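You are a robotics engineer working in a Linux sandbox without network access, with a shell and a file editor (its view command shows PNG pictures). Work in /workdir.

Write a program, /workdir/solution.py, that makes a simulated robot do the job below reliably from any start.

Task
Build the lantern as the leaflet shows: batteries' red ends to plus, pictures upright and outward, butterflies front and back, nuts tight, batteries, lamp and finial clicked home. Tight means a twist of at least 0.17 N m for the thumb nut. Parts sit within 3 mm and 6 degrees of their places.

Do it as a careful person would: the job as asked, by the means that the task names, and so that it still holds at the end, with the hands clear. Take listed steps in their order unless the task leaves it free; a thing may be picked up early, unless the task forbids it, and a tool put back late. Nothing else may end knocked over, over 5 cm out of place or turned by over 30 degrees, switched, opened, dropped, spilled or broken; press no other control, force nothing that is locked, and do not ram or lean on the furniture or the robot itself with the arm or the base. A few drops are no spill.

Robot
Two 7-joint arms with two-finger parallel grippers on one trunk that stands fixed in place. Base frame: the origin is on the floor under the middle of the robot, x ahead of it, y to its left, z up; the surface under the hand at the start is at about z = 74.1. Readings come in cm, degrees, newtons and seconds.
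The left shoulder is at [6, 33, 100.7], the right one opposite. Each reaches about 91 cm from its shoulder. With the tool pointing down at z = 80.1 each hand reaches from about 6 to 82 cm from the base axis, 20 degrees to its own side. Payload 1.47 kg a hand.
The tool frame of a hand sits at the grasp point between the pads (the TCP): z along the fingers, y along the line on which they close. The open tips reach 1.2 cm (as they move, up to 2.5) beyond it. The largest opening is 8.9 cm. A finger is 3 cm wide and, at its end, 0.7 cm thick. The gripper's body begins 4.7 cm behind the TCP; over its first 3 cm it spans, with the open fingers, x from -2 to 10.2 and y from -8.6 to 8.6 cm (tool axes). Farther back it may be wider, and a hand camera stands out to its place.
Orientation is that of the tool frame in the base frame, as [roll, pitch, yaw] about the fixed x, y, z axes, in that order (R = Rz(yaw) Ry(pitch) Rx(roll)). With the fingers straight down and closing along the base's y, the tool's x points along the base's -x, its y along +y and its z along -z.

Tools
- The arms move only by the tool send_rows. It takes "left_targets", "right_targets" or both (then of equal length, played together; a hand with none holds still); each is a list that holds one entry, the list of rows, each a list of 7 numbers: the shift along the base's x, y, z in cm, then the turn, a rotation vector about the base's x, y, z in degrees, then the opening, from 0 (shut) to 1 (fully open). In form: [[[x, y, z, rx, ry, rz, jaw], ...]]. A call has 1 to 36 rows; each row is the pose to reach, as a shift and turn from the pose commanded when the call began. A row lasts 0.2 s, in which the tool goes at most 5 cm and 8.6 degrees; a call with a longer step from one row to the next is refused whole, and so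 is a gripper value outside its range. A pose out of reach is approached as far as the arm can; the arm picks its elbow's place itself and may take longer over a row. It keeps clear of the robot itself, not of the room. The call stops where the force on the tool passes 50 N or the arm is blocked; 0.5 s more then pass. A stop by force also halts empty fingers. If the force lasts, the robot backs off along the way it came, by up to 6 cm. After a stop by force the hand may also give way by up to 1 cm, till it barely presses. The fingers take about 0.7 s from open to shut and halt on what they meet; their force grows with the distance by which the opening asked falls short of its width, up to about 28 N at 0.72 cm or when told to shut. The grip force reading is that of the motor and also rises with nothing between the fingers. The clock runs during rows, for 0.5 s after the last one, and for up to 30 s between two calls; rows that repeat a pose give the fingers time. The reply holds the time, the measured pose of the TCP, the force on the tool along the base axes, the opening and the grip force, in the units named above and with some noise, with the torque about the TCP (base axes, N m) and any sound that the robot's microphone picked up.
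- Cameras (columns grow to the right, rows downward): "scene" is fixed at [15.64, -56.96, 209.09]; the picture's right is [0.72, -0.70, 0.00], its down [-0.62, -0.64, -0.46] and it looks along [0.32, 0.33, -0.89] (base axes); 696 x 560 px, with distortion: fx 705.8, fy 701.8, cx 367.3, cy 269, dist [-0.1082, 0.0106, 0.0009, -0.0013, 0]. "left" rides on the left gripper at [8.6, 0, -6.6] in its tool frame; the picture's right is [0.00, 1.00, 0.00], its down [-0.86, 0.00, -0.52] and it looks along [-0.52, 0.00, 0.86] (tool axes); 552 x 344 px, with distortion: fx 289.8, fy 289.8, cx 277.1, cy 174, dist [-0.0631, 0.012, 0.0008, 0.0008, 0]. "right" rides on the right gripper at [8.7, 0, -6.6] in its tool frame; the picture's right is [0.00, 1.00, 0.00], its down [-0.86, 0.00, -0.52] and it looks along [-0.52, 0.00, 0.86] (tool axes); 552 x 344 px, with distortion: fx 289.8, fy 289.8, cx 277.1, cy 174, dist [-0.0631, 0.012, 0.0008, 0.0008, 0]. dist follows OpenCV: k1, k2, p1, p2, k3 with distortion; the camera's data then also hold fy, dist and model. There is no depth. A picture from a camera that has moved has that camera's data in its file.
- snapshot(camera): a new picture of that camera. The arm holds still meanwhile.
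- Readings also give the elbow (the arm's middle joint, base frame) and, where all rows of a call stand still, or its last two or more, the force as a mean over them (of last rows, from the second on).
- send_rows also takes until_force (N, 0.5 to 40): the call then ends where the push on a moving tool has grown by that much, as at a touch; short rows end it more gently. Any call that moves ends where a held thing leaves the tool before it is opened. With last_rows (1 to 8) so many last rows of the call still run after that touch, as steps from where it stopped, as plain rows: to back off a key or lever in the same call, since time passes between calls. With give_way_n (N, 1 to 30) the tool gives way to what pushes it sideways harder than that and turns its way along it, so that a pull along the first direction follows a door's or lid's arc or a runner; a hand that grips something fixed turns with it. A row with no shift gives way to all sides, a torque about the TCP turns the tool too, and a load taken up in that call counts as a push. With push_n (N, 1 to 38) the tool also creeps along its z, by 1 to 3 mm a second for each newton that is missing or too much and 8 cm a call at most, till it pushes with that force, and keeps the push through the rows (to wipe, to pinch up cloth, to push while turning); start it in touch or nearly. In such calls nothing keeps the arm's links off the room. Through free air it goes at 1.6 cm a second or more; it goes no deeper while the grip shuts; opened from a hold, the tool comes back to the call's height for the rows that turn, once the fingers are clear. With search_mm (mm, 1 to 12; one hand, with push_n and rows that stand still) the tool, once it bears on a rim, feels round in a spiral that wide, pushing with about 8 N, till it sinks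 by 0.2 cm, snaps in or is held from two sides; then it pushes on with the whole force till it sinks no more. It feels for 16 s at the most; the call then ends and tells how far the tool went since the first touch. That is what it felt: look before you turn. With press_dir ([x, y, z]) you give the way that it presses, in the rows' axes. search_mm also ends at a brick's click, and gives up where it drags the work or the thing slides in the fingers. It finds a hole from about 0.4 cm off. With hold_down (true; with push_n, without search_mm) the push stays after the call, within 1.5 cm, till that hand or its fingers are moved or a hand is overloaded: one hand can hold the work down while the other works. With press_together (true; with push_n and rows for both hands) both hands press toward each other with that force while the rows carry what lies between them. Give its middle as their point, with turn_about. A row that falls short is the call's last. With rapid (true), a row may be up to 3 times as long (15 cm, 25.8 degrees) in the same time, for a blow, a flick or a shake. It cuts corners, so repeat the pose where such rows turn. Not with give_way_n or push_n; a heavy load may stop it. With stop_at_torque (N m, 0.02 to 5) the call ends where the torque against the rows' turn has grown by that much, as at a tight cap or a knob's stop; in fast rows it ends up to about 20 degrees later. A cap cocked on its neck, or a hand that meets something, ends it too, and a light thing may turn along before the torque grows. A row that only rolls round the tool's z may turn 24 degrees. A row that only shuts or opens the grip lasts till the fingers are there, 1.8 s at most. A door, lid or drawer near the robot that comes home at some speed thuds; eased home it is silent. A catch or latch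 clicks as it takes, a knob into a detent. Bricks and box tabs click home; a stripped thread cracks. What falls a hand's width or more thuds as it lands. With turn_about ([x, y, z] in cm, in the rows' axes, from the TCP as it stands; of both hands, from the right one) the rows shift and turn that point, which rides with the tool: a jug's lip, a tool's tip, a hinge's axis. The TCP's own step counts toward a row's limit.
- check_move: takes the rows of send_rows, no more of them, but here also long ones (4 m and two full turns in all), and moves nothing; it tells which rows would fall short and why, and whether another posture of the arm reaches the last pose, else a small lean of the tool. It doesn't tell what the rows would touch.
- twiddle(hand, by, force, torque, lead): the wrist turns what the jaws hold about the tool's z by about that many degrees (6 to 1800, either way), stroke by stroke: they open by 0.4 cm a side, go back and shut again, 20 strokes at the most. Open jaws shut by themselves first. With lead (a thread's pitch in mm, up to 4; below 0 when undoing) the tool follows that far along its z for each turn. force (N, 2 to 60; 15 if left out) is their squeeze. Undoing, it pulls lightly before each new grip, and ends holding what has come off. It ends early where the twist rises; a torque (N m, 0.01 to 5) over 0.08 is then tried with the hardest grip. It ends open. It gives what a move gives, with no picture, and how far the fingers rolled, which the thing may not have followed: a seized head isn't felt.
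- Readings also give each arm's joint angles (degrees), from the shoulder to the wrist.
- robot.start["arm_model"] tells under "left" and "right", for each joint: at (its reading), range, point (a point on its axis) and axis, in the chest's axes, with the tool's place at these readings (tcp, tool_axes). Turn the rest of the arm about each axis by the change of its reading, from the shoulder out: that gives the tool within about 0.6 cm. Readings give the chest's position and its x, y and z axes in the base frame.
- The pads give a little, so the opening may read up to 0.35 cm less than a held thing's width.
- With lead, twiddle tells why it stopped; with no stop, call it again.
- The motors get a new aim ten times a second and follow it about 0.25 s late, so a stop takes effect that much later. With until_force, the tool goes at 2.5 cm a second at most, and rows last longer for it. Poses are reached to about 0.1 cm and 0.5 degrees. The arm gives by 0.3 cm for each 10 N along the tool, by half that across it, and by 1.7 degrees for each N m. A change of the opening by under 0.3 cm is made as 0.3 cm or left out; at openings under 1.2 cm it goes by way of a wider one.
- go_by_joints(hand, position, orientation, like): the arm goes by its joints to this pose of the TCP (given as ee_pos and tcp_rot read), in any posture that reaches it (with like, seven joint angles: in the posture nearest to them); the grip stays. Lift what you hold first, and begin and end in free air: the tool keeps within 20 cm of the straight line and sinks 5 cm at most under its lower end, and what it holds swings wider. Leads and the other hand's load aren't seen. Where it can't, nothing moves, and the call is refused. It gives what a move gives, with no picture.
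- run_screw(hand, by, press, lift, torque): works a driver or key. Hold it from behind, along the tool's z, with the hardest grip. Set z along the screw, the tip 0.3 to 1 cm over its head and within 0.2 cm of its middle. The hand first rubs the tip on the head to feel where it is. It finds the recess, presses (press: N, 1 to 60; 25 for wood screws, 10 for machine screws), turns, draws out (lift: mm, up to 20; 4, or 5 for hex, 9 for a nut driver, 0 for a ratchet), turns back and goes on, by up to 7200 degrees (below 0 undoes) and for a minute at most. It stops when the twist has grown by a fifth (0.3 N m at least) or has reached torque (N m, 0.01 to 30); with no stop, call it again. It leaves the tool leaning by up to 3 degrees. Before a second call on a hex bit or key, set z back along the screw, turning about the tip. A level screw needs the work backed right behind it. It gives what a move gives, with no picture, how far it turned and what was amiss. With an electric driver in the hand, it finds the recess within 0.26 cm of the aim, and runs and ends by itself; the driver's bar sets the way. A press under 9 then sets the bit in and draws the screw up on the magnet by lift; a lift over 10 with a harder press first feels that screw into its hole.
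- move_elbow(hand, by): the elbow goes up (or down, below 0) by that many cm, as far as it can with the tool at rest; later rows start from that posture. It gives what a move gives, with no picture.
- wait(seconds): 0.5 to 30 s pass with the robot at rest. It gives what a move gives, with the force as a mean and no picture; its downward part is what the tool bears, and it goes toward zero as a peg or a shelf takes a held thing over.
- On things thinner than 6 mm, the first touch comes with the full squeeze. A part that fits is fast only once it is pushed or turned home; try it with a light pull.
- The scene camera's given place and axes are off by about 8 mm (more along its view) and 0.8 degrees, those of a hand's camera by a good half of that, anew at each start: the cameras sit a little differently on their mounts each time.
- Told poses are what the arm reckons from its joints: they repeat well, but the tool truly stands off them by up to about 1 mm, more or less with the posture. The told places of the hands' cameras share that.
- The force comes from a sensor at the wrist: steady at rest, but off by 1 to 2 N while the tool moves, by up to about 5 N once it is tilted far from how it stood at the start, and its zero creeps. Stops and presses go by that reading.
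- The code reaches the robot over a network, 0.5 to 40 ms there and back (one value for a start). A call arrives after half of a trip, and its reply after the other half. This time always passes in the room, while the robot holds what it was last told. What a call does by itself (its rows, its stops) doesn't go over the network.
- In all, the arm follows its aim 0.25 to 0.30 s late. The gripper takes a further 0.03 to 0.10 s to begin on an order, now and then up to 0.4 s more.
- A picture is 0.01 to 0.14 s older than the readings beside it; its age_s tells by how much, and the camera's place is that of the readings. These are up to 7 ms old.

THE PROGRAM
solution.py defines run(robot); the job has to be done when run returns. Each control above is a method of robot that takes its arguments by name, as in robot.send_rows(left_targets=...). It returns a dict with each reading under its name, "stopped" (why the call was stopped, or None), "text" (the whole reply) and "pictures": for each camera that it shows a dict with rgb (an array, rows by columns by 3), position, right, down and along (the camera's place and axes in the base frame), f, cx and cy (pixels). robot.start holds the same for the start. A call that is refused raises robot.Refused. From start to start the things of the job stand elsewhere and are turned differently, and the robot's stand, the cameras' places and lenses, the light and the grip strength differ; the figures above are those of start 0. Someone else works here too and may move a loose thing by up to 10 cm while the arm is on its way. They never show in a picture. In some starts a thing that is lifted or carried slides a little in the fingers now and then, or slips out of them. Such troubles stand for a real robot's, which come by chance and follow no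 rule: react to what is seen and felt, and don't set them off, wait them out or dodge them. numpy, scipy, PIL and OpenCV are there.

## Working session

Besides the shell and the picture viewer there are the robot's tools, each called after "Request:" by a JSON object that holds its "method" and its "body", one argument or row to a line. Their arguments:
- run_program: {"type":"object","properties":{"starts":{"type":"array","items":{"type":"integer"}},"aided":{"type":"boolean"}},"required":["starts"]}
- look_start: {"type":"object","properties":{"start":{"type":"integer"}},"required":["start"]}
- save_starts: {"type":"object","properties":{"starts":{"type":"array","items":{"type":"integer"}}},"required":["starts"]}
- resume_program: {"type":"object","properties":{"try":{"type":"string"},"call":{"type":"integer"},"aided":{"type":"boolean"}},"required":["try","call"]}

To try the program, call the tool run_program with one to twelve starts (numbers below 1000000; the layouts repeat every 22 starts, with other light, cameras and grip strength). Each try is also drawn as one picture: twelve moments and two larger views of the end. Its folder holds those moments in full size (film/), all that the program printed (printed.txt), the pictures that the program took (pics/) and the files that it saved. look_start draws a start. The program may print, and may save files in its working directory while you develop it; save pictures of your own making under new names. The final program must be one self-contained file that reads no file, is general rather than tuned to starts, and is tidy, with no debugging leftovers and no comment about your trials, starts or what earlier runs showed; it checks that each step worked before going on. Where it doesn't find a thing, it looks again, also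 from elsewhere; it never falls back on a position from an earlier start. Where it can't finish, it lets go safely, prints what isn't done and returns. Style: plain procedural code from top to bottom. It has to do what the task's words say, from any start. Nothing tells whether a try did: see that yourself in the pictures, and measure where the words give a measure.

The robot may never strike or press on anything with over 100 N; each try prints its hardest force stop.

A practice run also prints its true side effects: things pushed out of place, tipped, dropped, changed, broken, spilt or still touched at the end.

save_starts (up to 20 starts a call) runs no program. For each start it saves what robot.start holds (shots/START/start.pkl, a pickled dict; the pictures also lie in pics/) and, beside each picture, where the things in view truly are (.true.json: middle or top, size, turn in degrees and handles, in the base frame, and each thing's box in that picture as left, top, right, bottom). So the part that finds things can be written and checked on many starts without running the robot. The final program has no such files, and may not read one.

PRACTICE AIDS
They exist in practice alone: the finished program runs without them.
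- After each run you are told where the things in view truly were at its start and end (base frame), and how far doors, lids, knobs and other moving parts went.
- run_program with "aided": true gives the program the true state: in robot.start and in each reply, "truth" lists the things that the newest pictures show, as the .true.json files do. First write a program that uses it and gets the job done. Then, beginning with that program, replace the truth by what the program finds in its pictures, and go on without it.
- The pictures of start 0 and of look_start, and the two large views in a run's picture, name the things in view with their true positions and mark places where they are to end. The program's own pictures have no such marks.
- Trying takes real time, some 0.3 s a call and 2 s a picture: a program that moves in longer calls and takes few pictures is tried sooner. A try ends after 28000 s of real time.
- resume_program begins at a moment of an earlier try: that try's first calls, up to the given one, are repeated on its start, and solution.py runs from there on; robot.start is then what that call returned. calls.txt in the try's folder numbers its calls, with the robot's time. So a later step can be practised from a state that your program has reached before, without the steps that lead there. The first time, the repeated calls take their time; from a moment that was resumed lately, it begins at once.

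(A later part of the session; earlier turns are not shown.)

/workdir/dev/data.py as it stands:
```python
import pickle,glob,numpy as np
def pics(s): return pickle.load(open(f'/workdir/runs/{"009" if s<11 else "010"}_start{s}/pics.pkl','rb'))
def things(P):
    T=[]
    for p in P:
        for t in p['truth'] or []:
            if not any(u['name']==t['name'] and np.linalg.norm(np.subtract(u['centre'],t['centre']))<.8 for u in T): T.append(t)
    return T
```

```bash
cd /workdir && cat src/40_plan.py src/45_arm.py src/50_look.py
```

```text
# ---------------------------------------------------------------- planning
# The "shop" is a dict with the robot and its last reply, the arms, the table's height, the things that were found
# (kind, pose and, once built in, the seat in the base's frame) and the low clutter that is not part of the kit.

def tool_at(position, yaw, pitch=0.0):
    """The tool pointing down with its camera looking towards yaw, and pitched that way."""
    return shift(*position) @ turn(Z, yaw) @ turn(Y, 180 - pitch)


def tilt(tool):
    return 180 - lean(tool)


def hand_boxes(narrow, wide):
    """The room that the hand takes at openings from narrow to wide, as boxes (x0, x1, y0, y1, z0, z1) for y >= 0."""
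    tip, half = tip_depth(narrow), wide / 2
    return np.array([[-1.55, 1.55, narrow / 2, half + 0.75, -3, tip], [-0.8, 0.8, half, half + 1.45, -3, tip - 1],
                     [-1.5, 1.5, half, half + 2.5, -5, tip - 3.5], [-1.3, 1.3, half, min(half + 5.1, 8.6), -10, tip - 5.3],
                     [-2.2, 3.2, -1, 5.3, -15, -4.6], [-3.8, 3.8, -1, 5.3, -15, -7.9], [-5.6, 0, -1, 2, -12, -8.2],
                     [0, 10.8, -1, 1.6, -12, -6.5], [-5.5, 5.5, -1, 5.5, -28, -14]])


def gap_to_boxes(points, boxes):
    if not len(points):
        return 99.0
    return np.maximum(boxes[:, ::2, None] - points.T, points.T - boxes[:, 1::2, None]).max(axis=1).min()


def hand_gap(tool, boxes, points):
    """The hand's distance from the nearest of the points."""
    local = apply(inverse(tool), points)
    local[:, 1] = np.abs(local[:, 1])
    return gap_to_boxes(local[(local[:, 1] < 13) & (np.abs(local[:, 0] - 2) < 13) & (local[:, 2] < 7)], boxes)


def body_height(tool, boxes):
    """The height of the lowest corner of the hand, leaving out the fingers."""
    spans = boxes[2:].reshape(-1, 3, 2) * tool[2, :3, None]
    return tool[2, 3] + np.min(spans[:, 0].min(axis=1) - np.abs(spans[:, 1, 1]) + spans[:, 2].min(axis=1))


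def load_gap(kind, pose, points):
    cloud = cloud_of(KINDS[kind]["shape"])
    return gap_to_boxes(apply(inverse(pose), points), np.c_[cloud.min(axis=0), cloud.max(axis=0)].reshape(1, 6))


def forearm_gap(arm, joints, points):
    places = arm_shape(arm, joints)[0]
    links = np.r_[np.linspace(places[3], places[4], 6), places[5:]]
    near = points[points[:, 2] > links[:, 2].min() - 12]
    return length(near[:, None] - links).min() - 6.5 if len(near) else 99.0


def obstacles(shop, *left_out):
    return np.concatenate([shop["clutter"]] + [points_of(thing) for thing in others_than(shop, *left_out)])


def others_than(shop, *left_out):
    return [thing for thing in shop["things"] if not any(thing is other for other in left_out)]


def posture_for(arm, tool, points):
    """The most relaxed posture that reaches a pose with the wrist off the trunk and the forearm off the points. As
    there may be walls, the arm stays about within the robot's width unless the tool itself is farther out."""
    for joints in postures(arm, tool)[:12:2]:
        places = arm_shape(arm, joints)[0]
        narrow = np.abs(places[:4, 1]).max() < 46 and np.abs(places[4:, 1]).max() < max(44, abs(tool[1, 3]) + 6)
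        if narrow and places[4:, 0].min() > 19 and forearm_gap(arm, joints, points) > 2:
            return joints
    return None


def pose_cost(shop, hand, tool, boxes, points):
    """How awkward and how tight a pose of the hand is; infinite where it cannot be taken."""
    gap = hand_gap(tool, boxes, points)
    if gap < 0.05 or body_height(tool, boxes) < shop["table"] + 0.8:
        return np.inf
    joints = posture_for(shop[hand], tool, points)
    return np.inf if joints is None else 0.4 * strain(joints) + 1.5 / (min(gap, 3) + 0.2)


def grasps(part):
    """The ways to pinch a part as it lies, the plainest first: each with the tool in the part's frame as "grip"."""
    floor, found = points_of(part)[:, 2].min(), []
    for pinch, width, deepest in KINDS[part["kind"]]["pinches"]:
        pose = part["pose"] @ pinch
        if tilt(pose) < 56 and abs(pose[2, 1]) < 0.15:
            room = [(pose[2, 3] - floor - 0.14 - (1.55 - aside) * abs(pose[2, 0])) / -pose[2, 2] for aside in (0, 0.6, 1.2)]
            choice = next((i for i in (0, 1) if room[i] > 0.7 * deepest), 2)
            depth = min(room[choice], deepest)
            if depth > 0.2:
                found.append({"grip": pinch @ shift(0.6 * choice * np.sign(pose[2, 0]), 0, depth - tip_depth(width)),
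                              "width": width, "depth": depth, "cost": tilt(pose) / 10 + choice + width / 3})
    return sorted(found, key=lambda grasp: grasp["cost"])


def opening_for(width):
    return min(width + 1.6, FULL_OPENING)


def backed_off(tool, distance):
    """Where the hand comes from on its way to a grasp."""
    return shift(*distance * unit(0.7 * Z - tool[:3, 2])) @ tool


def best_plan(shop, part, goals, short=0.0, lead=3.0, most_tilt=56, hands=HANDS):
    """The cheapest hand, grasp and goal pose with which a part can be taken and set down, or None. The hand lets go
    when the part is short of its goal by short, and comes down the last stretch, lead, in a straight line."""
    points, best = obstacles(shop, part), {"cost": np.inf}
    for grasp, hand in itertools.product(grasps(part), hands):
        cost, width = grasp["cost"] + 0.5 * shop[hand]["parked"], grasp["width"]
        tool, boxes = part["pose"] @ grasp["grip"], hand_boxes(width, opening_for(width))
        options = [goal for goal in goals if tilt(goal @ grasp["grip"]) < most_tilt]
        if cost + 1 > best["cost"] or not options:
            continue
        cost += pose_cost(shop, hand, tool, boxes, points)
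        if cost + 0.5 >= best["cost"] or any(pose_cost(shop, hand, backed_off(tool, d), boxes, points) == np.inf for d in (3, 7)):
            continue
        boxes = hand_boxes(width, min(width + LETTING_GO, FULL_OPENING))
        for goal in options:
            tool = goal @ grasp["grip"]
            total = cost + tilt(tool) / 20 + pose_cost(shop, hand, shift(z=short) @ tool, boxes, points)
            if total < best["cost"] and pose_cost(shop, hand, shift(z=lead) @ tool, boxes, points) < np.inf:
                best = {**grasp, "cost": total, "hand": hand, "goal": goal}
    return best if best["cost"] < np.inf else None


def free_places(shop, part, radius):
    """Places on the table with nothing else within radius, the handiest for both arms first."""
    points = obstacles(shop, part)[::2, :2]
    places = np.array(list(itertools.product(np.arange(28, 60, 2), np.arange(-30, 31, 2), [shop["table"]])))
    gaps = np.array([length(points - place[:2]).min() for place in places]) - radius
    costs = length(places[:, :2] - [41, 0]) - 1.5 * np.minimum(gaps, 5)
    return [place for place, gap in zip(places[np.argsort(costs)], gaps[np.argsort(costs)]) if gap > 0]


# ---------------------------------------------------------------- moving the arms
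# A step that goes wrong raises RuntimeError, and the job then looks again and tries anew.

FULL_OPENING = 8.88
LETTING_GO = 0.5


def tool_of(shop, hand):
    tool = shift(*shop["reply"][hand + "_ee_pos"])
    tool[:3, :3] = Rotation.from_euler("xyz", shop["reply"][hand + "_tcp_rot"], degrees=True).as_matrix()
    return tool


def opening_of(shop, hand):
    return shop["reply"][hand + "_opening"]


def send(shop, hand, steps, **options):
    """Plays rows of shifts and turns with the grip as it is set. Returns whether they ran to their end."""
    rows = [[*map(float, step), shop[hand]["jaw"]] for step in steps]
    shop["reply"] = shop["robot"].send_rows(**{hand + "_targets": [rows]}, **options)
    return not shop["reply"]["stopped"] and "out of reach" not in shop["reply"]["text"]


def move(shop, hand, target, speed=14.0, **options):
    """Moves the tool in a straight line. Returns whether it got there."""
    while True:
        step = step_between(tool_of(shop, hand), target)
        count = int(max(length(step[:3]) / (0.2 * speed), length(step[3:]) / 7)) + 1
        arrived = send(shop, hand, [step * row / count for row in range(1, min(count, 36) + 1)], **options)
        if count <= 36 or not arrived:
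            return arrived


def lift(shop, hand, height, speed=10.0, **options):
    return move(shop, hand, shift(z=height) @ tool_of(shop, hand), speed, **options)


def set_opening(shop, hand, opening):
    shop[hand]["jaw"] = min(opening / FULL_OPENING, 1.0)
    send(shop, hand, [np.zeros(6)])


def look(shop, hand):
    picture = shop["robot"].snapshot(camera=hand)["pictures"][hand]
    return make_view(picture, tool_of(shop, hand), opening_of(shop, hand), shop[hand]["eye"])


def require(condition, trouble):
    if not condition:
        raise RuntimeError(trouble)


def holding(shop, hand):
    load = shop[hand]["load"]
    return load is not None and abs(opening_of(shop, hand) + 0.1 - load["width"]) < 0.45


def free_gap(shop, hand, tool, points):
    """How far the hand and its load are from the points when the tool is at a pose."""
    opening, load = opening_of(shop, hand), shop[hand]["load"]
    gap = hand_gap(tool, hand_boxes(opening, max(opening, shop[hand]["jaw"] * FULL_OPENING)), points)
    return min(gap, load_gap(load["part"]["kind"], tool @ inverse(load["grip"]), points)) if load else gap


def raised(shop, hand, tool, level, points):
    """A pose at least as high as level from which a straight, free line leads down to tool, or None."""
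    rise = max(level - tool[2, 3], 0)
    inward = unit((shop[hand]["points"][0] - tool[:3, 3]) * [1, 1, 0])
    enough = min(free_gap(shop, hand, tool, points) - 0.05, 0.8)
    for slope in (0, 0.25, 0.6, 1.2):
        way = [shift(*(Z + slope * inward) * height) @ tool for height in np.linspace(rise, 0, int(rise / 1.5) + 1, endpoint=False)]
        if posture_for(shop[hand], way[0], points) is not None and all(free_gap(shop, hand, pose, points) > enough for pose in way):
            return way[0]
    return None


def swing_is_free(shop, hand, start, end, points):
    """Whether the arm keeps well off the points and the table while its joints go evenly from start to end."""
    load = shop[hand]["load"]
    for joints in np.linspace(start, end, int(np.abs(end - start).max() / 5) + 8):
        tool = arm_shape(shop[hand], joints)[1]
        lowest = min(body_height(tool, hand_boxes(0, FULL_OPENING)), tool[2, 3] - 3)
        if load:
            lowest = min(lowest, points_of({**load["part"], "pose": tool @ inverse(load["grip"])})[:, 2].min())
        if min(lowest - shop["table"], free_gap(shop, hand, tool, points), forearm_gap(shop[hand], joints, points)) < 2.5:
            return False
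    return True


def travel(shop, hand, target):
    """Takes the tool up, across and down to a pose in free air, no higher than is needed to keep clear."""
    arm, points = shop[hand], obstacles(shop, shop[hand]["load"] and shop[hand]["load"]["part"])
    arm["parked"] = False
    for level in shop["table"] + np.arange(0, 50, 5):
        up, over = [raised(shop, hand, tool, level, points) for tool in (tool_of(shop, hand), target)]
        if up is None or over is None:
            continue
        starts, end = postures(arm, up), posture_for(arm, over, points)
        start = starts[np.argmin(length(starts - shop["reply"][hand + "_joint angles"]))]
        if swing_is_free(shop, hand, start, end, points):
            if up[2, 3] > tool_of(shop, hand)[2, 3] + 0.3:
                require(move(shop, hand, up), "the hand was stopped on its way up")
            try:
                shop["reply"] = shop["robot"].go_by_joints(
                    hand=hand, position=over[:3, 3].tolist(), like=end.tolist(),
                    orientation=Rotation.from_matrix(over[:3, :3]).as_euler("xyz", degrees=True).tolist())
            except shop["robot"].Refused:
                continue
            require(not shop["reply"]["stopped"], "the hand was stopped on its way across")
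            require(over[2, 3] < target[2, 3] + 0.01 or move(shop, hand, target), "the hand was stopped on its way down")
            return
    raise RuntimeError("no free way was found")


def park(shop, hand):
    side = 1 if hand == "left" else -1
    if not shop[hand]["parked"]:
        travel(shop, hand, tool_at([36, 40 * side, 106], 60 * side))
        shop[hand]["parked"] = True


def go_to(shop, hand, target):
    """Travels with one hand, once the other is out of the way."""
    park(shop, HANDS[hand == "left"])
    travel(shop, hand, target)


# ---------------------------------------------------------------- looking round

TABLE_MIDDLE, TABLE_REACH = (62, -10), (38, 58)
SURVEY = ((-5, 36, -10), (-5, 58, 0), (18, 59, 0), (38, 59, 0), (42, 40, -10), (18, 36, -10))


def survey_views(shop, pitched=0):
    """Pictures of the whole table by both hands, from places given by bearing and distance from the shoulder."""
    views = []
    for hand, side in (("left", -1), ("right", 1)):
        set_opening(shop, hand, FULL_OPENING)
        for bearing, distance, pitch in SURVEY:
            position = shop[hand]["points"][0] + apply(turn(Z, side * bearing), [distance, 0, 4])
            go_to(shop, hand, tool_at(position, side * (bearing - 20), pitch + pitched))
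            views.append(look(shop, hand))
    return views


def viewpoints(shop, hand, point, distance):
    """Poses, well apart, from which a hand's camera looks at a point from a distance: the handiest first."""
    points, boxes, chosen = obstacles(shop), hand_boxes(0, FULL_OPENING), []
    tools = [tool_at(point, yaw, pitch) @ shift(0.52 * distance - 8.6, 0, 6.6 - 0.86 * distance)
             for yaw in range(0, 360, 30) for pitch in (-10, 5, 20)]
    tools = [tool for tool in tools if abs(tool[1, 3]) < max(38, abs(point[1]))]
    costs = [tilt(tool) / 10 + pose_cost(shop, hand, tool, boxes, points) for tool in tools]
    for index in np.argsort(costs):
        tool = tools[index]
        if costs[index] < np.inf and hand_gap(tool, boxes, points) > 3 and all(tool[:3, 1] @ other[:3, 1] < 0.3 for other in chosen):
            chosen.append(tool)
    return chosen


def views_of(shop, hand, point, count, distance=28):
    views = []
    if not shop[hand]["load"]:
        set_opening(shop, hand, FULL_OPENING)
    for tool in viewpoints(shop, hand, point, distance)[:count]:
        go_to(shop, hand, tool)
        views.append(look(shop, hand))
    return views


def place_base(shop, pose):
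    """Notes where the base stands, with all that is built on it."""
    pose = shift(*pose[:3, 3]) @ turn(Z, heading(pose[:3, 0]))
    for thing in built(shop):
        thing["pose"] = pose @ thing["seat"]


def built(shop):
    return [thing for thing in shop["things"] if thing["seat"] is not None]


def loose(shop, *kinds):
    return [thing for thing in shop["things"] if thing["seat"] is None and thing["kind"] in kinds]


def calibrate_on_base(shop, hands, earlier_views, count):
    """Has each hand look at the base from several sides, which gives its camera's mount and the table's height."""
    heights = []
    for hand in hands:
        views = views_of(shop, hand, shop["base"]["pose"][:3, 3] + 3 * Z, count, 26)
        views += [view for view in earlier_views if view["mount"] is shop[hand]["eye"]["mount"]]
        place_base(shop, plus_side(views, calibrate(views, calibrate(views, shop["base"]["pose"]))))
        heights.append(shop["base"]["pose"][2, 3])
    shop["table"] = np.mean(heights)


def find_missing(shop, views, kinds, middle, reach, levels=(0,)):
    """Adds to the shop's things those of the given kinds that are not known and show in the views."""
    for kind in kinds:
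        missing = KINDS[kind]["count"] - sum(thing["kind"] == kind for thing in shop["things"])
        panels = [thing["pose"] for thing in loose(shop, "butterfly", "tulip")]
        if missing and kind == "rack" and len(panels) == 4:
            centre = np.mean(panels, axis=0)
            pose = shift(*centre[:2, 3], shop["table"]) @ turn(Z, heading(centre[:, 0]))
            shop["things"].append(examined(views, kind, pose, shop["things"]))
        elif missing and kind != "rack":
            middles = [[*middle[:2], shop["table"] + level] for level in levels]
            shop["things"] += find(views, kind, middles, reach, shop["things"], missing)


def find_clutter(shop, views):
    """Points on whatever else lies on the table, and beyond its edge."""
    grid = np.stack(np.meshgrid(np.arange(18.0, 80), np.arange(-44.0, 52), [shop["table"] + 0.6]), -1)[:, :, 0]
    covered = cv2.morphologyEx(np.uint8(colour_map(views, "bare", grid) < 0.25), cv2.MORPH_OPEN, np.ones((3, 3), np.uint8))
    known = np.concatenate([points_of(thing)[::3, :2] for thing in shop["things"]])
    points = np.array([point for point in grid[covered > 0] if length(known - point[:2]).min() > 2]).reshape(-1, 3)
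    shop["clutter"] = np.r_[points, points + Z]


def survey(shop):
    views = survey_views(shop)
    for hand in HANDS:
        own = [view for view in views if view["mount"] is shop[hand]["eye"]["mount"]]
        shop[hand]["eye"]["table"][:] = np.median([view["image"][::8, ::8] for view in own], axis=(0, 1, 2))
        calibrate(own)
        calibrate(own)
    shop["things"] = find(views, "base", [[*TABLE_MIDDLE, shop["table"]]], TABLE_REACH, [], 1, 0.6)
    require(shop["things"], "the base was not found")
    shop["base"] = shop["things"][0]
    shop["base"]["seat"], shop["table"] = np.eye(4), shop["base"]["pose"][2, 3]
    find_missing(shop, views, ["leaflet"], TABLE_MIDDLE, TABLE_REACH)
    calibrate_on_base(shop, HANDS[::-1], views, 2)
    shop["things"] = [shop["base"]]
    find_missing(shop, views, KINDS, TABLE_MIDDLE, TABLE_REACH)
    find_clutter(shop, views)


def search(shop, hand, kind, around=None):
    """Looks for a missing part: first round a point, if there is one, then over the whole table."""
    wanted = len(loose(shop, kind)) + 1
    if around is not None:
        views = views_of(shop, hand, [*around[:2], shop["table"] + 2], 2, 32)
        if views:
            find_missing(shop, views, [kind], around, (18, 18), (0, PLATE_TOP))
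    for pitched in (0, 8):
        if len(loose(shop, kind)) < wanted:
            find_missing(shop, survey_views(shop, pitched), [kind], TABLE_MIDDLE, TABLE_REACH, (0, PLATE_TOP))
    require(len(loose(shop, kind)) >= wanted, f"the {kind} was not found")


def lantern_fit(shop, view, things, spread):
    """The shift and turn of the base, in its own frame, that lay some of the built things on a view, and the support."""
    base = shop["base"]["pose"]
    sights = [(view, visible_edges(view, *screens_of([thing])[0], screens_of(others_than(shop, thing)))) for thing in things]
    seats = [thing["seat"] for thing, sight in zip(things, sights) if len(sight[1]) > 5]
    if not seats:
        return np.eye(4), 0.0
    before = inverse(camera_of(view)) @ base
    step, support = fit([sight for sight in sights if len(sight[1]) > 5], lambda step: before @ from_step(step) @ seats, spread)
    return from_step(step), support
```

```bash
cd /workdir && cat src/60_job.py; cat dev/mk.sh dev/wrap.py dev/p.sh dev/ed.py
```

```text
# ---------------------------------------------------------------- handling parts

def take(shop, part, plan):
    """Picks a part up, looking at it twice on the way. Returns False if it turns out to lie elsewhere."""
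    hand, kind, planned = plan["hand"], part["kind"], part["pose"]
    set_opening(shop, hand, FULL_OPENING)
    go_to(shop, hand, backed_off(planned @ plan["grip"], 7))
    views = [look(shop, hand)]
    part.update(examined(views, kind, planned, others_than(shop, part), unseen=1))
    if part["quality"] < LEAST_SUPPORT:
        shop["things"] = others_than(shop, part)
        search(shop, hand, kind, planned[:3, 3])
        return False
    if length(step_between(planned, part["pose"]) / [1, 1, 1, 10, 10, 10]) > 1.2:
        return False
    tool = part["pose"] @ plan["grip"]
    shop[hand]["jaw"] = opening_for(plan["width"]) / FULL_OPENING
    require(move(shop, hand, backed_off(tool, 2 * plan["depth"] + 1.5), 6), "the hand met something on its way")
    pose, support = fit_pose([look(shop, hand)], KINDS[kind]["shape"], part["pose"], [0.15, 0.15, 0.03, 0, 0, 2], screens_of(others_than(shop, part)))
    note("near", kind, part["quality"], support, step_between(part["pose"], pose))
    part["pose"] = pose
    if support < LEAST_SUPPORT:
        return False
    tool = part["pose"] @ plan["grip"]
    move(shop, hand, tool, 2.5, until_force=6)
    require(length(step_between(tool_of(shop, hand), tool)[:3]) < 0.25, f"the fingers met something beside the {kind}")
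    set_opening(shop, hand, 0)
    shop[hand]["load"] = {**plan, "part": part}
    require(holding(shop, hand), f"the fingers missed the {kind}")
    lift(shop, hand, 3, 6)
    require(holding(shop, hand), f"the {kind} slipped out")
    return True


def measure_load(shop, hand, view):
    """Finds how the part lies in the fingers."""
    load, tool = shop[hand]["load"], view["tool"]
    part = load["part"]
    require(holding(shop, hand), f"the {part['kind']} slipped out")
    pivot = tool @ shift(z=tip_depth(load["width"]) - load["depth"])
    was = tool @ inverse(load["grip"])
    part["pose"], support = fit_pose([view], KINDS[part["kind"]]["shape"], was, [0.15, 0.04, 0.1, 0.3, 1.5, 1.5], pivot=pivot)
    note("load", part["kind"], support, step_between(np.eye(4), inverse(pivot) @ part["pose"] @ inverse(was) @ pivot))
    load["grip"] = inverse(part["pose"]) @ tool


def measure_lantern(shop, view):
    change, support = lantern_fit(shop, view, built(shop), [0.25, 0.25, 0.1, 0, 0, 1.5])
    note("lantern", support, step_between(np.eye(4), change))
    require(support > 0.2, "the lantern is not where it was")
    place_base(shop, shop["base"]["pose"] @ change)


def let_go(shop, hand, rise):
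    load = shop[hand]["load"]
    load["part"]["pose"] = tool_of(shop, hand) @ inverse(load["grip"])
    set_opening(shop, hand, load["width"] + LETTING_GO)
    shop[hand]["load"] = None
    lift(shop, hand, rise)


def set_down(shop, hand, goal):
    """Puts the load on the table."""
    load = shop[hand]["load"]
    go_to(shop, hand, shift(z=3) @ goal @ load["grip"])
    measure_load(shop, hand, look(shop, hand))
    move(shop, hand, shift(z=0.6) @ goal @ load["grip"], 2.5, until_force=8)
    lift(shop, hand, -1.2, 0.8, until_force=4)
    let_go(shop, hand, 4)
    load["part"]["pose"] = goal


def centre_base(shop):
    """Stands the base where both hands reach all four sides of it, with a corner towards the robot."""
    base = shop["base"]
    for _ in range(4):
        place = free_places(shop, base, 11)[0]
        goals = [shift(*place) @ turn(Z, 45 + side) for side in SQUARE]
        goal = min(goals, key=lambda goal: abs(step_between(base["pose"], goal)[5]))
        if length(step_between(base["pose"], goal) / [4, 4, 4, 15, 15, 15]) < 1:
            return
        plan = best_plan(shop, base, [goal]) or best_plan(shop, base, goals)
        require(plan, "the base cannot be moved")
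        hand = plan["hand"]
        shop[hand]["jaw"] = opening_for(plan["width"]) / FULL_OPENING
        go_to(shop, hand, shift(z=13) @ base["pose"] @ plan["grip"])
        measure_lantern(shop, look(shop, hand))
        move(shop, hand, shift(z=4) @ base["pose"] @ plan["grip"], 6)
        require(move(shop, hand, base["pose"] @ plan["grip"], 2.5, until_force=8), "the fingers met something on the base")
        set_opening(shop, hand, 0)
        shop[hand]["load"] = {**plan, "part": base}
        require(holding(shop, hand), "the fingers missed the base")
        lift(shop, hand, 3, 6)
        set_down(shop, hand, plan["goal"])
        lift(shop, hand, 10)
        measure_lantern(shop, look(shop, hand))
        calibrate_on_base(shop, [hand, HANDS[hand == "left"]], [], 3)


# ---------------------------------------------------------------- the leaflet's steps

def steps():
    """For each part in the leaflet's order: its seat in the base's frame, the turns about its z that do as well, the
    heights over the seat at which it is lined up, and what carries it."""
    def step(kind, seat, turns, heights, carrier, **more):
        return {"kind": kind, "seat": seat, "turns": turns, "heights": heights, "carrier": carrier, "short": 0, **more}
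    sides = (("butterfly", 0), ("tulip", 90), ("butterfly", 180), ("tulip", 270))
    return ([step("battery", shift(0, y, 2.75) @ turn(Y, 90), [0], (13, 2.2), "base", click=0.7) for y in (-1.4, 1.4)]
            + [step("lamp", shift(z=PLATE_TOP), (0, 180), (13, 2.8), "base", click=4.8),
               step("shade", shift(z=4.06), ROUND, (11, 3.5), "lamp")]
            + [step("post", shift(x, y, 1.5), SQUARE, (13.5,), "base") for x, y in RODS]
            + [step(kind, turn(Z, side) @ shift(0, -4.6, PLATE_TOP), [0], (13, 9.9), "post", short=4) for kind, side in sides]
            + [step("frame", shift(z=10.7), SQUARE, (4.5,), "base")]
            + [step("nut", shift(x, y, 11.7), ROUND, (6, 2.4), "base", most_tilt=3) for x, y in RODS]
            + [step("roof", shift(z=11.1), ROUND, (5,), "frame"),
               step("finial", shift(z=15.1), ROUND, (6, 2.4), "roof", click=3.3)])


def relay(shop, part):
    """Sets a part down nearer, or on another face, so that it can be taken the way its seat needs."""
    radius = length(np.ptp(cloud_of(KINDS[part["kind"]]["shape"]), axis=0)) / 2 + 3
    for (rest, _, _), place in itertools.product(KINDS[part["kind"]]["rests"], free_places(shop, part, radius)[:40:8]):
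        plan = best_plan(shop, part, [shift(*place) @ turn(Z, yaw) @ rest for yaw in range(0, 360, 30)])
        if plan:
            if take(shop, part, plan):
                set_down(shop, plan["hand"], plan["goal"])
            return
    raise RuntimeError(f"the {part['kind']} cannot be reached")


def line_up(shop, hand, step, seat):
    """Brings the load over its seat, measuring both in the same pictures on the way down."""
    load = shop[hand]["load"]

    def over(height):
        return shift(z=height) @ shop["base"]["pose"] @ seat @ load["grip"]
    go_to(shop, hand, over(step["heights"][0]))
    for height in (*step["heights"][1:], step["heights"][-1]):
        view = look(shop, hand)
        measure_load(shop, hand, view)
        measure_lantern(shop, view)
        if step["carrier"] != "base":
            carriers = [thing for thing in built(shop) if thing["kind"] == step["carrier"]]
            change, support = lantern_fit(shop, view, carriers, [0.08, 0.08, 0, 0, 0, 0])
            note("carrier", support, change[:2, 3])
        require(move(shop, hand, over(height), 6), "the hand was stopped over the seat")


def height_over(shop, hand, seat):
    return (tool_of(shop, hand) @ inverse(shop[hand]["load"]["grip"]) - shop["base"]["pose"] @ seat)[2, 3]


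def build_in(shop, step):
    kind = step["kind"]
    if not loose(shop, kind):
        search(shop, None, kind)
    part = min(loose(shop, kind), key=lambda thing: length(thing["pose"][:2, 3]))
    goals = [shop["base"]["pose"] @ step["seat"] @ turn(Z, angle) for angle in step["turns"]]
    plan = best_plan(shop, part, goals, step["short"], step["heights"][0], step.get("most_tilt", 56))
    if not plan:
        relay(shop, part)
        return False
    hand, seat = plan["hand"], inverse(shop["base"]["pose"]) @ plan["goal"]
    note("plan", kind, hand, plan["cost"], tilt(part["pose"] @ plan["grip"]), plan["width"])
    if not take(shop, part, plan):
        return False
    line_up(shop, hand, step, seat)
    if step["short"]:
        lift(shop, hand, step["short"] - height_over(shop, hand, seat), 2, until_force=6)
    elif lift(shop, hand, 0.6 - height_over(shop, hand, seat), 2, until_force=6):
        lift(shop, hand, -1.2, 0.8, until_force=5)
    note("touch", kind, height_over(shop, hand, seat))
    if "click" in step:
        for force in (12, 22, 30, 38):
            send(shop, hand, [np.zeros(6)] * 5, push_n=force, press_dir=[0, 0, -1])
            note("pushed", force, height_over(shop, hand, seat))
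            if "snap" in shop["reply"]["text"]:
                break
    if kind == "nut":
        for _ in range(4):
            shop["reply"] = shop["robot"].twiddle(hand=hand, by=1800, force=25, torque=0.24, lead=1.5)
            note("twiddled", height_over(shop, hand, seat))
            view = look(shop, hand)
            pose, support = fit_pose([view], KINDS[kind]["shape"], shop["base"]["pose"] @ seat, [0.05, 0.05, 0.3, 0, 0, 0])
            note("nut", support, step_between(shop["base"]["pose"] @ seat, pose))
            if len(shop["reply"]["text"].split("chest axes")[1].split("\n")) > 3:
                break
        move(shop, hand, tool_of(shop, hand) @ turn(Z, -40))
        set_opening(shop, hand, 0)
        before = tool_of(shop, hand)
        send(shop, hand, [[0, 0, 0, 0, 0, -0.5 * k] for k in range(1, 37)], stop_at_torque=0.2)
        note("tried", step_between(before, tool_of(shop, hand)))
    let_go(shop, hand, 8 if step["heights"][0] < 10 or kind in ("post", "butterfly", "tulip") else 13)
    part["seat"] = seat
    part["pose"] = shop["base"]["pose"] @ seat
    view = look(shop, hand)
    measure_lantern(shop, view)
    pose, support = fit_pose([view], KINDS[kind]["shape"], part["pose"], [0.1, 0.1, 0.3, 1, 1, 2], screens_of(others_than(shop, part)))
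    note("seated", kind, support, step_between(part["pose"], pose))
    return True


def run(robot):
    shop = {"robot": robot, "reply": robot.start, "things": [], "clutter": np.zeros((0, 3)), "table": 74.1}
    for hand in HANDS:
        shop[hand] = {**read_arm(robot.start, hand), "jaw": 1.0, "load": None, "parked": False,
                      "eye": {"mount": np.eye(4), "table": np.ones(3, np.float32)}}
        shop["reply"] = robot.move_elbow(hand=hand, by=12)
    survey(shop)
    centre_base(shop)
    build(shop, steps())


def recover(shop):
    for hand in HANDS:
        load = shop[hand]["load"]
        if load and not holding(shop, hand):
            shop[hand]["load"] = None
            shop["things"] = others_than(shop, load["part"])
            search(shop, hand, load["part"]["kind"], tool_of(shop, hand)[:3, 3])
            return
    raise RuntimeError("no recovery")


def build(shop, todo):
    while todo:
        checkpoint(shop, todo)
        for _ in range(8):
            try:
                if build_in(shop, todo[0]):
                    break
            except RuntimeError as trouble:
                note("TROUBLE", str(trouble))
                recover(shop)
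        else:
            return
        todo.pop(0)
#!/bin/bash
# dev/mk.sh            -> dev solution.py ; dev/mk.sh RUN STEP -> resume version (prints call number)
cd /workdir; cat src/*.py dev/wrap.py > solution.py
if [ -n "$1" ]; then python - "$@" <<'P'
import sys,pickle,base64,zlib
b=open(f'runs/{sys.argv[1]}/state{sys.argv[2]}.pkl','rb').read();print('call',pickle.loads(b)[0])
open('solution.py','a').write(f"import base64,zlib\nRESUME=({sys.argv[2]},pickle.loads(zlib.decompress(base64.b64decode({base64.b64encode(zlib.compress(b))!r}))))\n")
P
fi
[ -n "$3" ] && cat "$3" >> solution.py
python -m py_compile solution.py


# ---- development wrapper
import pickle, time, traceback, os
np.set_printoptions(precision=2, suppress=True, linewidth=220)
DEV = dict(n=0, log=[], truth=None, t=0)
def fmt(a):
    if isinstance(a, str): return a
    try: return str(np.round(np.array(a, float), 2).tolist()).replace(', ', ' ')
    except Exception: return str(a)
def trace(*a): print(*a, file=open('trace.txt', 'a'))
def note(*a): trace(f"#{DEV['n']} t{DEV['t']:.0f}", *map(fmt, a))
def checkpoint(shop, todo):
    note('=== STEP', len(steps()) - len(todo), todo[0]['kind'] if todo else 'end', 'cpu', time.process_time())
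    pickle.dump((DEV['n'], {k: v for k, v in shop.items() if k not in ('robot', 'reply')}, {k: v for k, v in shop['reply'].items() if k != 'pictures'}), open(f'state{len(steps()) - len(todo)}.pkl', 'wb'))
class Spy:
    def __init__(s, r): s.r = r; s.start = r.start; s.Refused = r.Refused
    def __getattr__(s, name):
        def call(**kw):
            try: r = getattr(s.r, name)(**kw)
            except s.Refused as e:
                DEV['log'].append((name, kw, str(e))); note('REFUSED', name, str(e)[:200]); raise
            DEV['n'] += 1; DEV['t'] = r.get('time_s', DEV['t']); q = dict(r)
            q['pictures'] = {c: {**p, 'rgb': cv2.imencode('.png', np.asarray(p['rgb']))[1]} for c, p in (r.get('pictures') or {}).items()}
            DEV['log'].append((name, kw, q))
            if name == 'snapshot': DEV['truth'] = r.get('truth')
            else:
                h = kw.get('hand') or ('left' if 'left_targets' in kw else 'right')
                extra = [l for l in r['text'].split('\n') if not l.startswith(('left_', 'right_', 'chest', 'time_s')) and 'joints allow' not in l]
                opts = {k: v for k, v in kw.items() if k not in ('hand', 'like', 'position', 'orientation') and not k.endswith('targets')}
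                if h + '_ee_pos' in r: trace(f"   .{DEV['n']} {name[:4]} {h[0]}", opts or '', fmt(r[h + '_ee_pos']), 'F', fmt(r[h + '_force']), 'T', fmt(r[h + '_wrist_torque']), 'o', r[h + '_opening'], *extra)
            return r
        return call
real_run = run
def run(robot):
    try:
        if RESUME:
            k, (n, shop, _) = RESUME; shop['robot'] = Spy(robot); shop['reply'] = _; DEV['n'] = n
            resumed(shop, k)
        else: real_run(Spy(robot))
    except Exception: trace(traceback.format_exc()[-1500:]); print(traceback.format_exc()[-150:])
    finally:
        pickle.dump(({k: v for k, v in robot.start.items() if k != 'pictures'}, DEV['log']), open('log.pkl', 'wb')); note('END cpu', time.process_time())
def resumed(shop, k): build(shop, steps()[k:])
RESUME = None
#!/bin/bash
# dev/p.sh RUN [from [to]] : compact print; notes + calls with options/stops/sounds
awk -v a=${2:-0} -v b=${3:-99999} '{ if (match($0,/^ *[.#][0-9]+/)) { s=substr($0,RSTART,RLENGTH); gsub(/[ .#]/,"",s); n=s+0 } if (n>=a && n<=b) print }' $(ls /workdir/runs/$1*/trace.txt /workdir/runs/$1*/printed.txt 2>/dev/null | tail -1) | grep -E "${PAT:-^[^ ]|^  [^ ]|heard|stopped|push_n|twid|reach}" | sed -E 's/stopped in row ([0-9]+) \((left|right) hand\): the force on the tool changed.*/STOP/; s/; the commanded pose.*//; s/-0\.0( |\])/0\1/g; s/([ \[])0\.0( |\])/\10\2/g' | cut -c1-${W:-220}
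def sub(f,a,b):
    import glob
    f=glob.glob('/workdir/src/'+f+'*')[0];s=open(f).read();assert a in s,(f,a);open(f,'w').write(s.replace(a,b))
def func(f,name,new):
    import glob,re
    f=glob.glob('/workdir/src/'+f+'*')[0];s=open(f).read();a=s.index('def '+name+'(');m=re.search(r'\n\n\n\S',s[a:]);b=a+m.start()+1 if m else len(s)
    open(f,'w').write(s[:a]+new.strip('\n')+'\n'+s[b:] if new else s[:a]+s[b+2:])
```

```bash
cd /workdir && cat dev/off.py; cat dev/t_plan.py; ls dev; ls runs; nproc
```

```text
import pickle,time,sys,os,glob
os.environ['OMP_NUM_THREADS']=os.environ['OPENBLAS_NUM_THREADS']='1'
sys.path.insert(0,'/workdir/dev')
for f in sorted(glob.glob('/workdir/src/*.py')): exec(compile(open(f).read(),f,'exec'))
cv2.setNumThreads(1)
import data
np.set_printoptions(precision=2,suppress=True,linewidth=200)
TRUTH=pickle.load(open('/workdir/dev/truth22.pkl','rb'))
def load(P,mounts=None):
    mounts=mounts or {h:np.eye(4) for h in HANDS};V=[]
    tab={h:np.median([p['rgb'][::8,::8] for p in P if p.get('hand','right')==h][:6] or [P[0]['rgb']],(0,1,2)).astype('f4') for h in HANDS}
    for p in P:
        h=p.get('hand','right')
        if 'tools' in p: T=p['tools'][h]; o=p['openings'][h]
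        else: T=shift(*p['tcp'][0]);T[:3,:3]=p['tcp'][1]; o=p.get('opening',8.88)
        v=make_view(p,T,o,dict(mount=mounts[h],table=tab[h]));v.update(hand=h,tag=p['tag'],opening=o);V.append(v)
    return V,mounts
def PP(x,y,z,yaw): return shift(x,y,z)@turn(Z,yaw)
def crop(v,pts,size=400,pad=10,text=''):
    uv=pixels_of(v,pts);c=(uv.min(0)+uv.max(0))/2;r=(uv.max(0)-uv.min(0)).max()/2+pad;k=-size/2/r
    im=cv2.warpAffine(v['image'][:,:,::-1],np.array([[k,0,size/2-k*c[0]],[0,k,size/2-k*c[1]]]),(size,size),flags=cv2.INTER_CUBIC)
    im=(255*(im.clip(0,255)/255)**.7).astype('u1')
    for q in (uv-c)*k+size/2: cv2.circle(im,tuple(np.round(q).astype(int).tolist()),1,(0,255,0),-1)
    cv2.putText(im,text,(3,14),0,.45,(0,255,255),1)
    return im
def tile(ims,cols=4,out='view/s.png'):
    ims=list(ims)
    while len(ims)%cols: ims.append(ims[0]*0)
    cv2.imwrite('/workdir/'+out,np.vstack([np.hstack(ims[i:i+cols]) for i in range(0,len(ims),cols)]))
class Log:
    """L=Log('014_start1'); L.state(k) -> shop; L.view(n, shop) -> view of snapshot call n; L.truth(n)"""
    def __init__(s,run):
        s.dir=glob.glob(f'/workdir/runs/{run}*')[0];s.start,log=pickle.load(open(s.dir+'/log.pkl','rb'));log=[l for l in log if not isinstance(l[2],str)]
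        import re
        txt=open(s.dir+('/trace.txt' if os.path.exists(s.dir+'/trace.txt') else '/printed.txt')).read();s.txt=txt
        last=int(re.findall(r'#(\d+) t\d+ END',txt)[-1]);s.calls={last-len(log)+1+i:l for i,l in enumerate(log)}
    def state(s,k):
        n,shop,reply=pickle.load(open(f'{s.dir}/state{k}.pkl','rb'));shop['reply']=reply;return shop
    def reply(s,n):
        while s.calls[n][0]=='snapshot':n-=1
        return s.calls[n][2]
    def view(s,n,shop):
        name,kw,r=s.calls[n];h=kw['camera'];p=dict(r['pictures'][h]);p['rgb']=cv2.imdecode(p['rgb'],-1);q={'reply':s.reply(n)}
        v=make_view(p,tool_of(q,h),opening_of(q,h),shop[h]['eye']);v['hand']=h;return v
    def truth(s,n): return s.calls[n][2].get('truth')
    def snaps(s,a=0,b=1e9): return [n for n,c in s.calls.items() if c[0]=='snapshot' and a<=n<=b]
def drawn(v,things=(),text='',k=1.0):
    im=(255*(v['image'][:,:,::-1].clip(0,255)/255)**.7).astype('u1');im=cv2.resize(im,None,fx=k,fy=k,interpolation=cv2.INTER_CUBIC)
    for t in things:
        e=visible_edges(v,KINDS[t['kind']]['shape'],t['pose'],screens_of([o for o in things if o is not t]))
        for q in (pixels_of(v,apply(t['pose'],e[:,:3]))+.5)*k-.5: im[int(round(q[1])),int(round(q[0]))]=(0,255,0)
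    cv2.putText(im,text,(3,14),0,.5,(0,255,255),1);return im
exec(open('/workdir/dev/off.py').read())
O={**pickle.load(open('dev/find0.pkl','rb')),**pickle.load(open('dev/find1.pkl','rb'))}
for s in range(int(sys.argv[1]),22,2):
    t0=time.process_time();start=pickle.load(open(f'shots/{s}/start.pkl','rb'))
    shop={'things':[t for k in KINDS for t in O[s,k][:KINDS[k]['count']]]};shop['base']=b=shop['things'][0];b['seat']=np.eye(4);shop['table']=b['pose'][2,3]
    for h in HANDS: shop[h]={**read_arm(start,h),'parked':False}
    find_clutter(shop,load([p for p in data.pics(s) if p['tag']=='survey'],O[s,'M'])[0])
    place=free_places(shop,b,11)[0];goals=[shift(*place)@turn(Z,45+a) for a in SQUARE];goal=min(goals,key=lambda g:abs(step_between(b['pose'],g)[5]))
    p=best_plan(shop,b,[goal]) or best_plan(shop,b,goals);out=[str(place[:2])+('' if p else 'NOBASE')];place_base(shop,p['goal'] if p else goal)
    for st in steps():
        k=st['kind']
        if not loose(shop,k): out.append('MISSING'+k);continue
        part=min(loose(shop,k),key=lambda t:length(t['pose'][:2,3]));tag=k[:2]
        for a in range(3):
            p=best_plan(shop,part,[b['pose']@st['seat']@turn(Z,a) for a in st['turns']],st['short'],st['heights'][0],st.get('most_tilt',56))
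            if p or k in('tulip','butterfly'): break
            radius=length(np.ptp(cloud_of(KINDS[k]['shape']),axis=0))/2+3
            for (rest,_,_),place in itertools.product(KINDS[k]['rests'],free_places(shop,part,radius)[:40:8]):
                r=best_plan(shop,part,[shift(*place)@turn(Z,y)@rest for y in range(0,360,30)])
                if r: break
            if not r: break
            tag+=f"(R{tilt(part['pose']@r['grip']):.0f})";part['pose']=r['goal']
        t=round(tilt(part['pose']@p['grip'])) if p else 0
        if not p: out.append(tag+'!FAIL')
        elif t>4 or '(' in tag or p['cost']>9: out.append(f"{tag}{p['hand'][0].upper()}{t}/{p['cost']:.0f}")
        part['seat']=st['seat'];part['pose']=b['pose']@st['seat']
    print(s,*out,f'{time.process_time()-t0:.0f}s',flush=True)
cal0.pkl
cal22.pkl
colours.pkl
data.py
ed.py
find0.pkl
find1.pkl
g_base.py
g_parts.py
g_rack.py
lay.py
mk.sh
mont.py
off.py
old_shapes.py
p.sh
sheet.py
t.py
t_cal.py
t_col.py
t_find.py
t_find2.py
t_find3.py
t_fing.py
t_ik.py
t_plan.py
truth22.pkl
vis0.py
wrap.py
xlib.py
002_start1
004_start0
005_start0
006_start0
007_start0
008_start0
009_start0
009_start1
009_start10
009_start2
009_start3
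009_start4
009_start5
009_start6
009_start7
009_start8
009_start9
010_start11
010_start12
010_start13
010_start14
010_start15
010_start16
010_start17
010_start18
010_start19
010_start20
010_start21
011_start14
012_start14
013_start14
014_start0
014_start1
014_start4
014_start6
015_start1
016_start1
017_start10
017_start12
017_start2
017_start3
017_start5
017_start7
017_start8
017_start9
2
```

```bash
cd /workdir && ls runs/017_start3 | head -50; PAT=. W=170 dev/p.sh 017_start3 60 135
```

```text
calls.txt
film
film.png
log.pkl
pics
printed.txt
solution.py
state0.pkl
state1.pkl
state10.pkl
state11.pkl
state12.pkl
state13.pkl
state14.pkl
state15.pkl
state16.pkl
state17.pkl
state18.pkl
state2.pkl
state3.pkl
state4.pkl
state5.pkl
state6.pkl
state7.pkl
state8.pkl
state9.pkl
trace.txt
   .61 go_b l  [34.58 -7.19 92.66] F [-0.1 0.3 -0.4] T [-0.04 -0.02 0.01] o 8.88
   .63 go_b l  [43.23 1.39 92.65] F [-0.2 -0.2 -0.2] T [0.02 -0.03 0.02] o 8.88
   .65 send r  [35.99 -39.99 105.98] F [-0.3 -0.1 -0.3] T [0.03 -0.04 0] o 8.88
   .66 go_b l  [36.0 40.0 106.05] F [0.1 0.3 -0.2] T [-0.04 0.01 0.01] o 8.88
   .67 go_b r  [45.42 -0.82 92.6] F [-0.1 -0.3 -0.2] T [0.05 -0.02 0] o 8.88
   .69 go_b r  [34.55 -0.82 92.54] F [0 -0.3 -0.1] T [0.07 0.01 0.01] o 8.88
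   .71 go_b r  [43.15 -9.44 92.51] F [-0.3 -0.3 -0.5] T [0.07 -0.04 0.01] o 8.88
#72 t116 === STEP 0 battery cpu 17.17
#72 t116 plan battery right 3.34 0.1 1.4
   .73 send r  [43.12 -9.48 92.53] F [-0.3 -0.3 -0.4] T [0.06 -0.04 0] o 8.88
   .74 send r  [43.11 -9.42 94.19] F [-0.3 -0.2 -0.5] T [0.04 -0.04 0.01] o 8.88
   .75 go_b r  [40.17 12.84 94.23] F [-0.2 -0.3 -0.4] T [0.06 -0.02 0] o 8.88
   .76 send r  [40.34 12.85 83.96] F [-0.2 -0.3 -0.3] T [0.06 -0.04 0.01] o 8.88
   .78 send r  [40.12 12.92 79.08] F [0 0.0 -0.4] T [0.03 0 0.01] o 3.0
#79 t126 near battery 0.55 0.61 [0.06 0.04 0 0.0 0 1.49]
   .80 send r {'until_force': 6} [40.34 12.94 76.9] F [-0.2 -0.3 -0.1] T [0.05 -0.04 0] o 3.0
   .81 send r  [40.35 12.94 76.89] F [-0.3 -0.3 -0.2] T [0.04 -0.04 0] o 1.39
   .82 send r  [40.34 12.95 79.91] F [-0.1 -0.2 -0.6] T [0.04 -0.02 0.01] o 1.39
   .83 send r  [40.34 12.9 94.22] F [0 0.0 -0.4] T [0.02 -0.01 0.02] o 1.39
   .84 go_b r  [38.95 -5.08 94.18] F [0.1 -0.1 -0.5] T [0.03 0.02 0] o 1.39
   .85 send r  [39.01 -5.03 92.1] F [-0.2 -0.1 -0.5] T [0.03 -0.02 0] o 1.39
#86 t135 load battery 0.73 [0.02 0.03 -0.03 0 -0.87 0.2]
#86 t135 lantern 0.67 [-0.03 0.04 0.05 0 0 0.09]
   .87 send r  [38.93 -5.04 81.29] F [-0.1 0 -0.8] T [0 -0.02 0.01] o 1.39
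#88 t138 load battery 0.72 [0.07 -0.02 -0.04 0 1.14 -0.27]
#88 t138 lantern 0.69 [-0.01 -0.07 -0.05 0 0.0 -0.03]
   .89 send r  [38.98 -5.13 81.27] F [-0.2 -0.1 -0.4] T [0.02 -0.03 0] o 1.39
   .90 send r {'until_force': 6} [39.02 -5.1 79.7] F [-1.1 -0.9 2.0] T [0.03 -0.01 0] o 1.39
   .91 send r {'until_force': 5} [39.02 -5.09 79.54] F [0.3 0.2 -1.5] T [-0.01 -0.1 0.01] o 1.39 STOP
#91 t141 touch battery 0.53
   .92 send r {'push_n': 12, 'press_dir': [0, 0, -1]} [38.98 -5.1 79.09] F [-4.2 -3.6 10.1] T [0.01 0.08 0.01] o 1.39 heard: snap
#92 t143 pushed 12.0 0.08
   .93 send r  [38.97 -5.1 79.09] F [-0.2 -0.2 -0.3] T [0.03 -0.04 0] o 1.95
   .94 send r  [39.0 -5.12 91.55] F [0.1 -0.1 -0.7] T [0.01 0.02 0.01] o 1.95
#95 t146 lantern 0.67 [0.01 0.02 0.06 0 0 0.02]
#95 t146 seated battery 0.77 [-0.05 0.04 0.1 -0.27 -0.27 0.41]
#95 t146 === STEP 1.0 battery cpu 17.7
#95 t146 plan battery left 5.69 0.32 1.4
   .96 send l  [35.97 39.98 105.95] F [0 0.0 -0.5] T [0 -0.01 0.01] o 8.88
   .97 go_b r  [35.98 -40.02 106.0] F [-0.2 -0.1 -0.7] T [0.02 -0.03 0] o 1.95
   .98 go_b l  [57.0 42.25 84.02] F [0 -0.2 -0.1] T [0.03 -0.01 0.01] o 8.88
   .100 send l  [57.02 42.02 79.18] F [0 -0.1 0] T [0 -0.01 0.01] o 2.97
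#101 t155 near battery 0.62 0.11 [0.01 0.11 0 0 0 -1.26]
#101 t155 plan battery left 5.19 0.24 1.4
   .102 send l  [56.98 42.03 79.17] F [-0.2 0.1 -0.3] T [-0.02 -0.04 0.01] o 8.88
   .103 send l  [56.88 42.02 84.25] F [-0.2 0.3 -0.5] T [-0.05 -0.04 0.01] o 8.88
   .104 go_b l  [57.05 42.19 84.24] F [-0.1 -0.2 0.2] T [0.03 -0.03 -0.01] o 8.88
   .105 send l  [57.02 42.21 83.89] F [-0.2 -0.2 -0.3] T [0.02 -0.04 0.01] o 8.88
   .107 send l  [57.02 42.2 83.91] F [-0.1 -0.2 0] T [0.02 -0.02 0.01] o 8.88
   .108 go_b l  [65.53 37.28 96.36] F [-0.2 0.2 -0.2] T [-0.03 -0.03 0] o 8.88
   .110 go_b l  [48.49 37.21 96.36] F [-0.4 0.3 -0.2] T [-0.06 -0.07 -0.01] o 8.88
#111 t165 plan battery left 5.17 0.08 1.4
   .112 send l  [48.52 37.21 96.37] F [-0.2 0.5 -0.3] T [-0.08 -0.04 0] o 8.88
   .113 go_b l  [63.41 41.81 84.04] F [-0.1 0.2 0] T [-0.03 -0.02 0.01] o 8.88
   .115 send l  [63.25 41.8 79.24] F [0.1 0 0.2] T [-0.01 0.01 0.01] o 3.0
#116 t171 near battery 0.57 0.59 [-0.1 0 0 0 0.0 -0.86]
   .117 send l {'until_force': 6} [63.23 41.74 76.96] F [-0.1 0.2 0.2] T [-0.03 -0.02 0.01] o 3.0
   .118 send l  [63.25 41.75 76.98] F [0.2 0 0.4] T [0 -0.03 0.02] o 1.39
   .119 send l  [63.25 41.71 80.0] F [0 0.2 -0.5] T [-0.04 0 0.01] o 1.39
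   .120 send l  [63.24 41.73 94.19] F [0 0.3 -0.6] T [-0.04 -0.01 0.01] o 1.39
   .121 go_b l  [40.88 -3.02 94.18] F [0.3 0 -0.3] T [-0.01 0.03 0] o 1.39
   .122 send l  [40.92 -3.04 92.23] F [-0.2 0.1 -0.4] T [-0.02 -0.03 0.01] o 1.39
#123 t179 load battery 0.68 [-0.1 0.01 -0.07 0 -0.31 0.06]
#123 t179 lantern 0.61 [0.05 0.06 0.07 0 0 -0.19]
   .124 send l  [41.12 -3.05 81.3] F [0 -0.1 -0.3] T [0.01 -0.03 0.01] o 1.39
#125 t182 load battery 0.57 [0.04 0.01 -0.02 0 0.68 -0.17]
#125 t182 lantern 0.6 [-0.02 -0.04 -0.02 0 0 0.02]
   .126 send l  [40.99 -3.15 81.27] F [0.1 -0.1 -0.3] T [0 0.01 0.01] o 1.39
   .127 send l {'until_force': 6} [40.98 -3.18 80.01] F [-0.1 0.4 0.6] T [-0.03 0 0.01] o 1.39 STOP
#127 t184 touch battery 0.9
   .128 send l {'push_n': 12, 'press_dir': [0, 0, -1]} [40.98 -3.16 79.9] F [-4.5 3.6 9.9] T [-0.12 -0.03 -0.01] o 1.39
#128 t186 pushed 12.0 0.79
   .129 send l {'push_n': 22, 'press_dir': [0, 0, -1]} [41.12 -3.12 79.07] F [-4.3 7.1 18.2] T [0.21 0.18 0] o 1.39 heard: snap
#129 t187 pushed 22.0 -0.04
   .130 send l  [41.13 -3.07 79.03] F [1.4 1.3 -0.1] T [0 0.02 0.01] o 1.91
   .131 send l  [40.98 -3.13 91.07] F [-0.1 0 -0.5] T [-0.01 -0.01 0] o 1.95
#132 t191 lantern 0.59 [0.14 -0.19 -0.01 0 0 -0.23]
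#132 t191 seated battery 0.81 [0 0.07 0.19 -0.3 -0.31 0.48]
#132 t191 === STEP 2.0 lamp cpu 18.84
#132 t191 plan lamp left 2.9 0.47 2.4
   .133 send l  [41.0 -3.14 91.06] F [-0.2 0.1 -0.1] T [-0.02 -0.04 0] o 8.88
   .134 go_b l  [58.74 -8.06 89.27] F [-0.4 0.1 0.1] T [-0.03 -0.07 0.01] o 8.88
   .135 send l  [58.74 -8.18 86.13] F [-0.3 0.1 0.1] T [-0.04 -0.05 0] o 8.88
```

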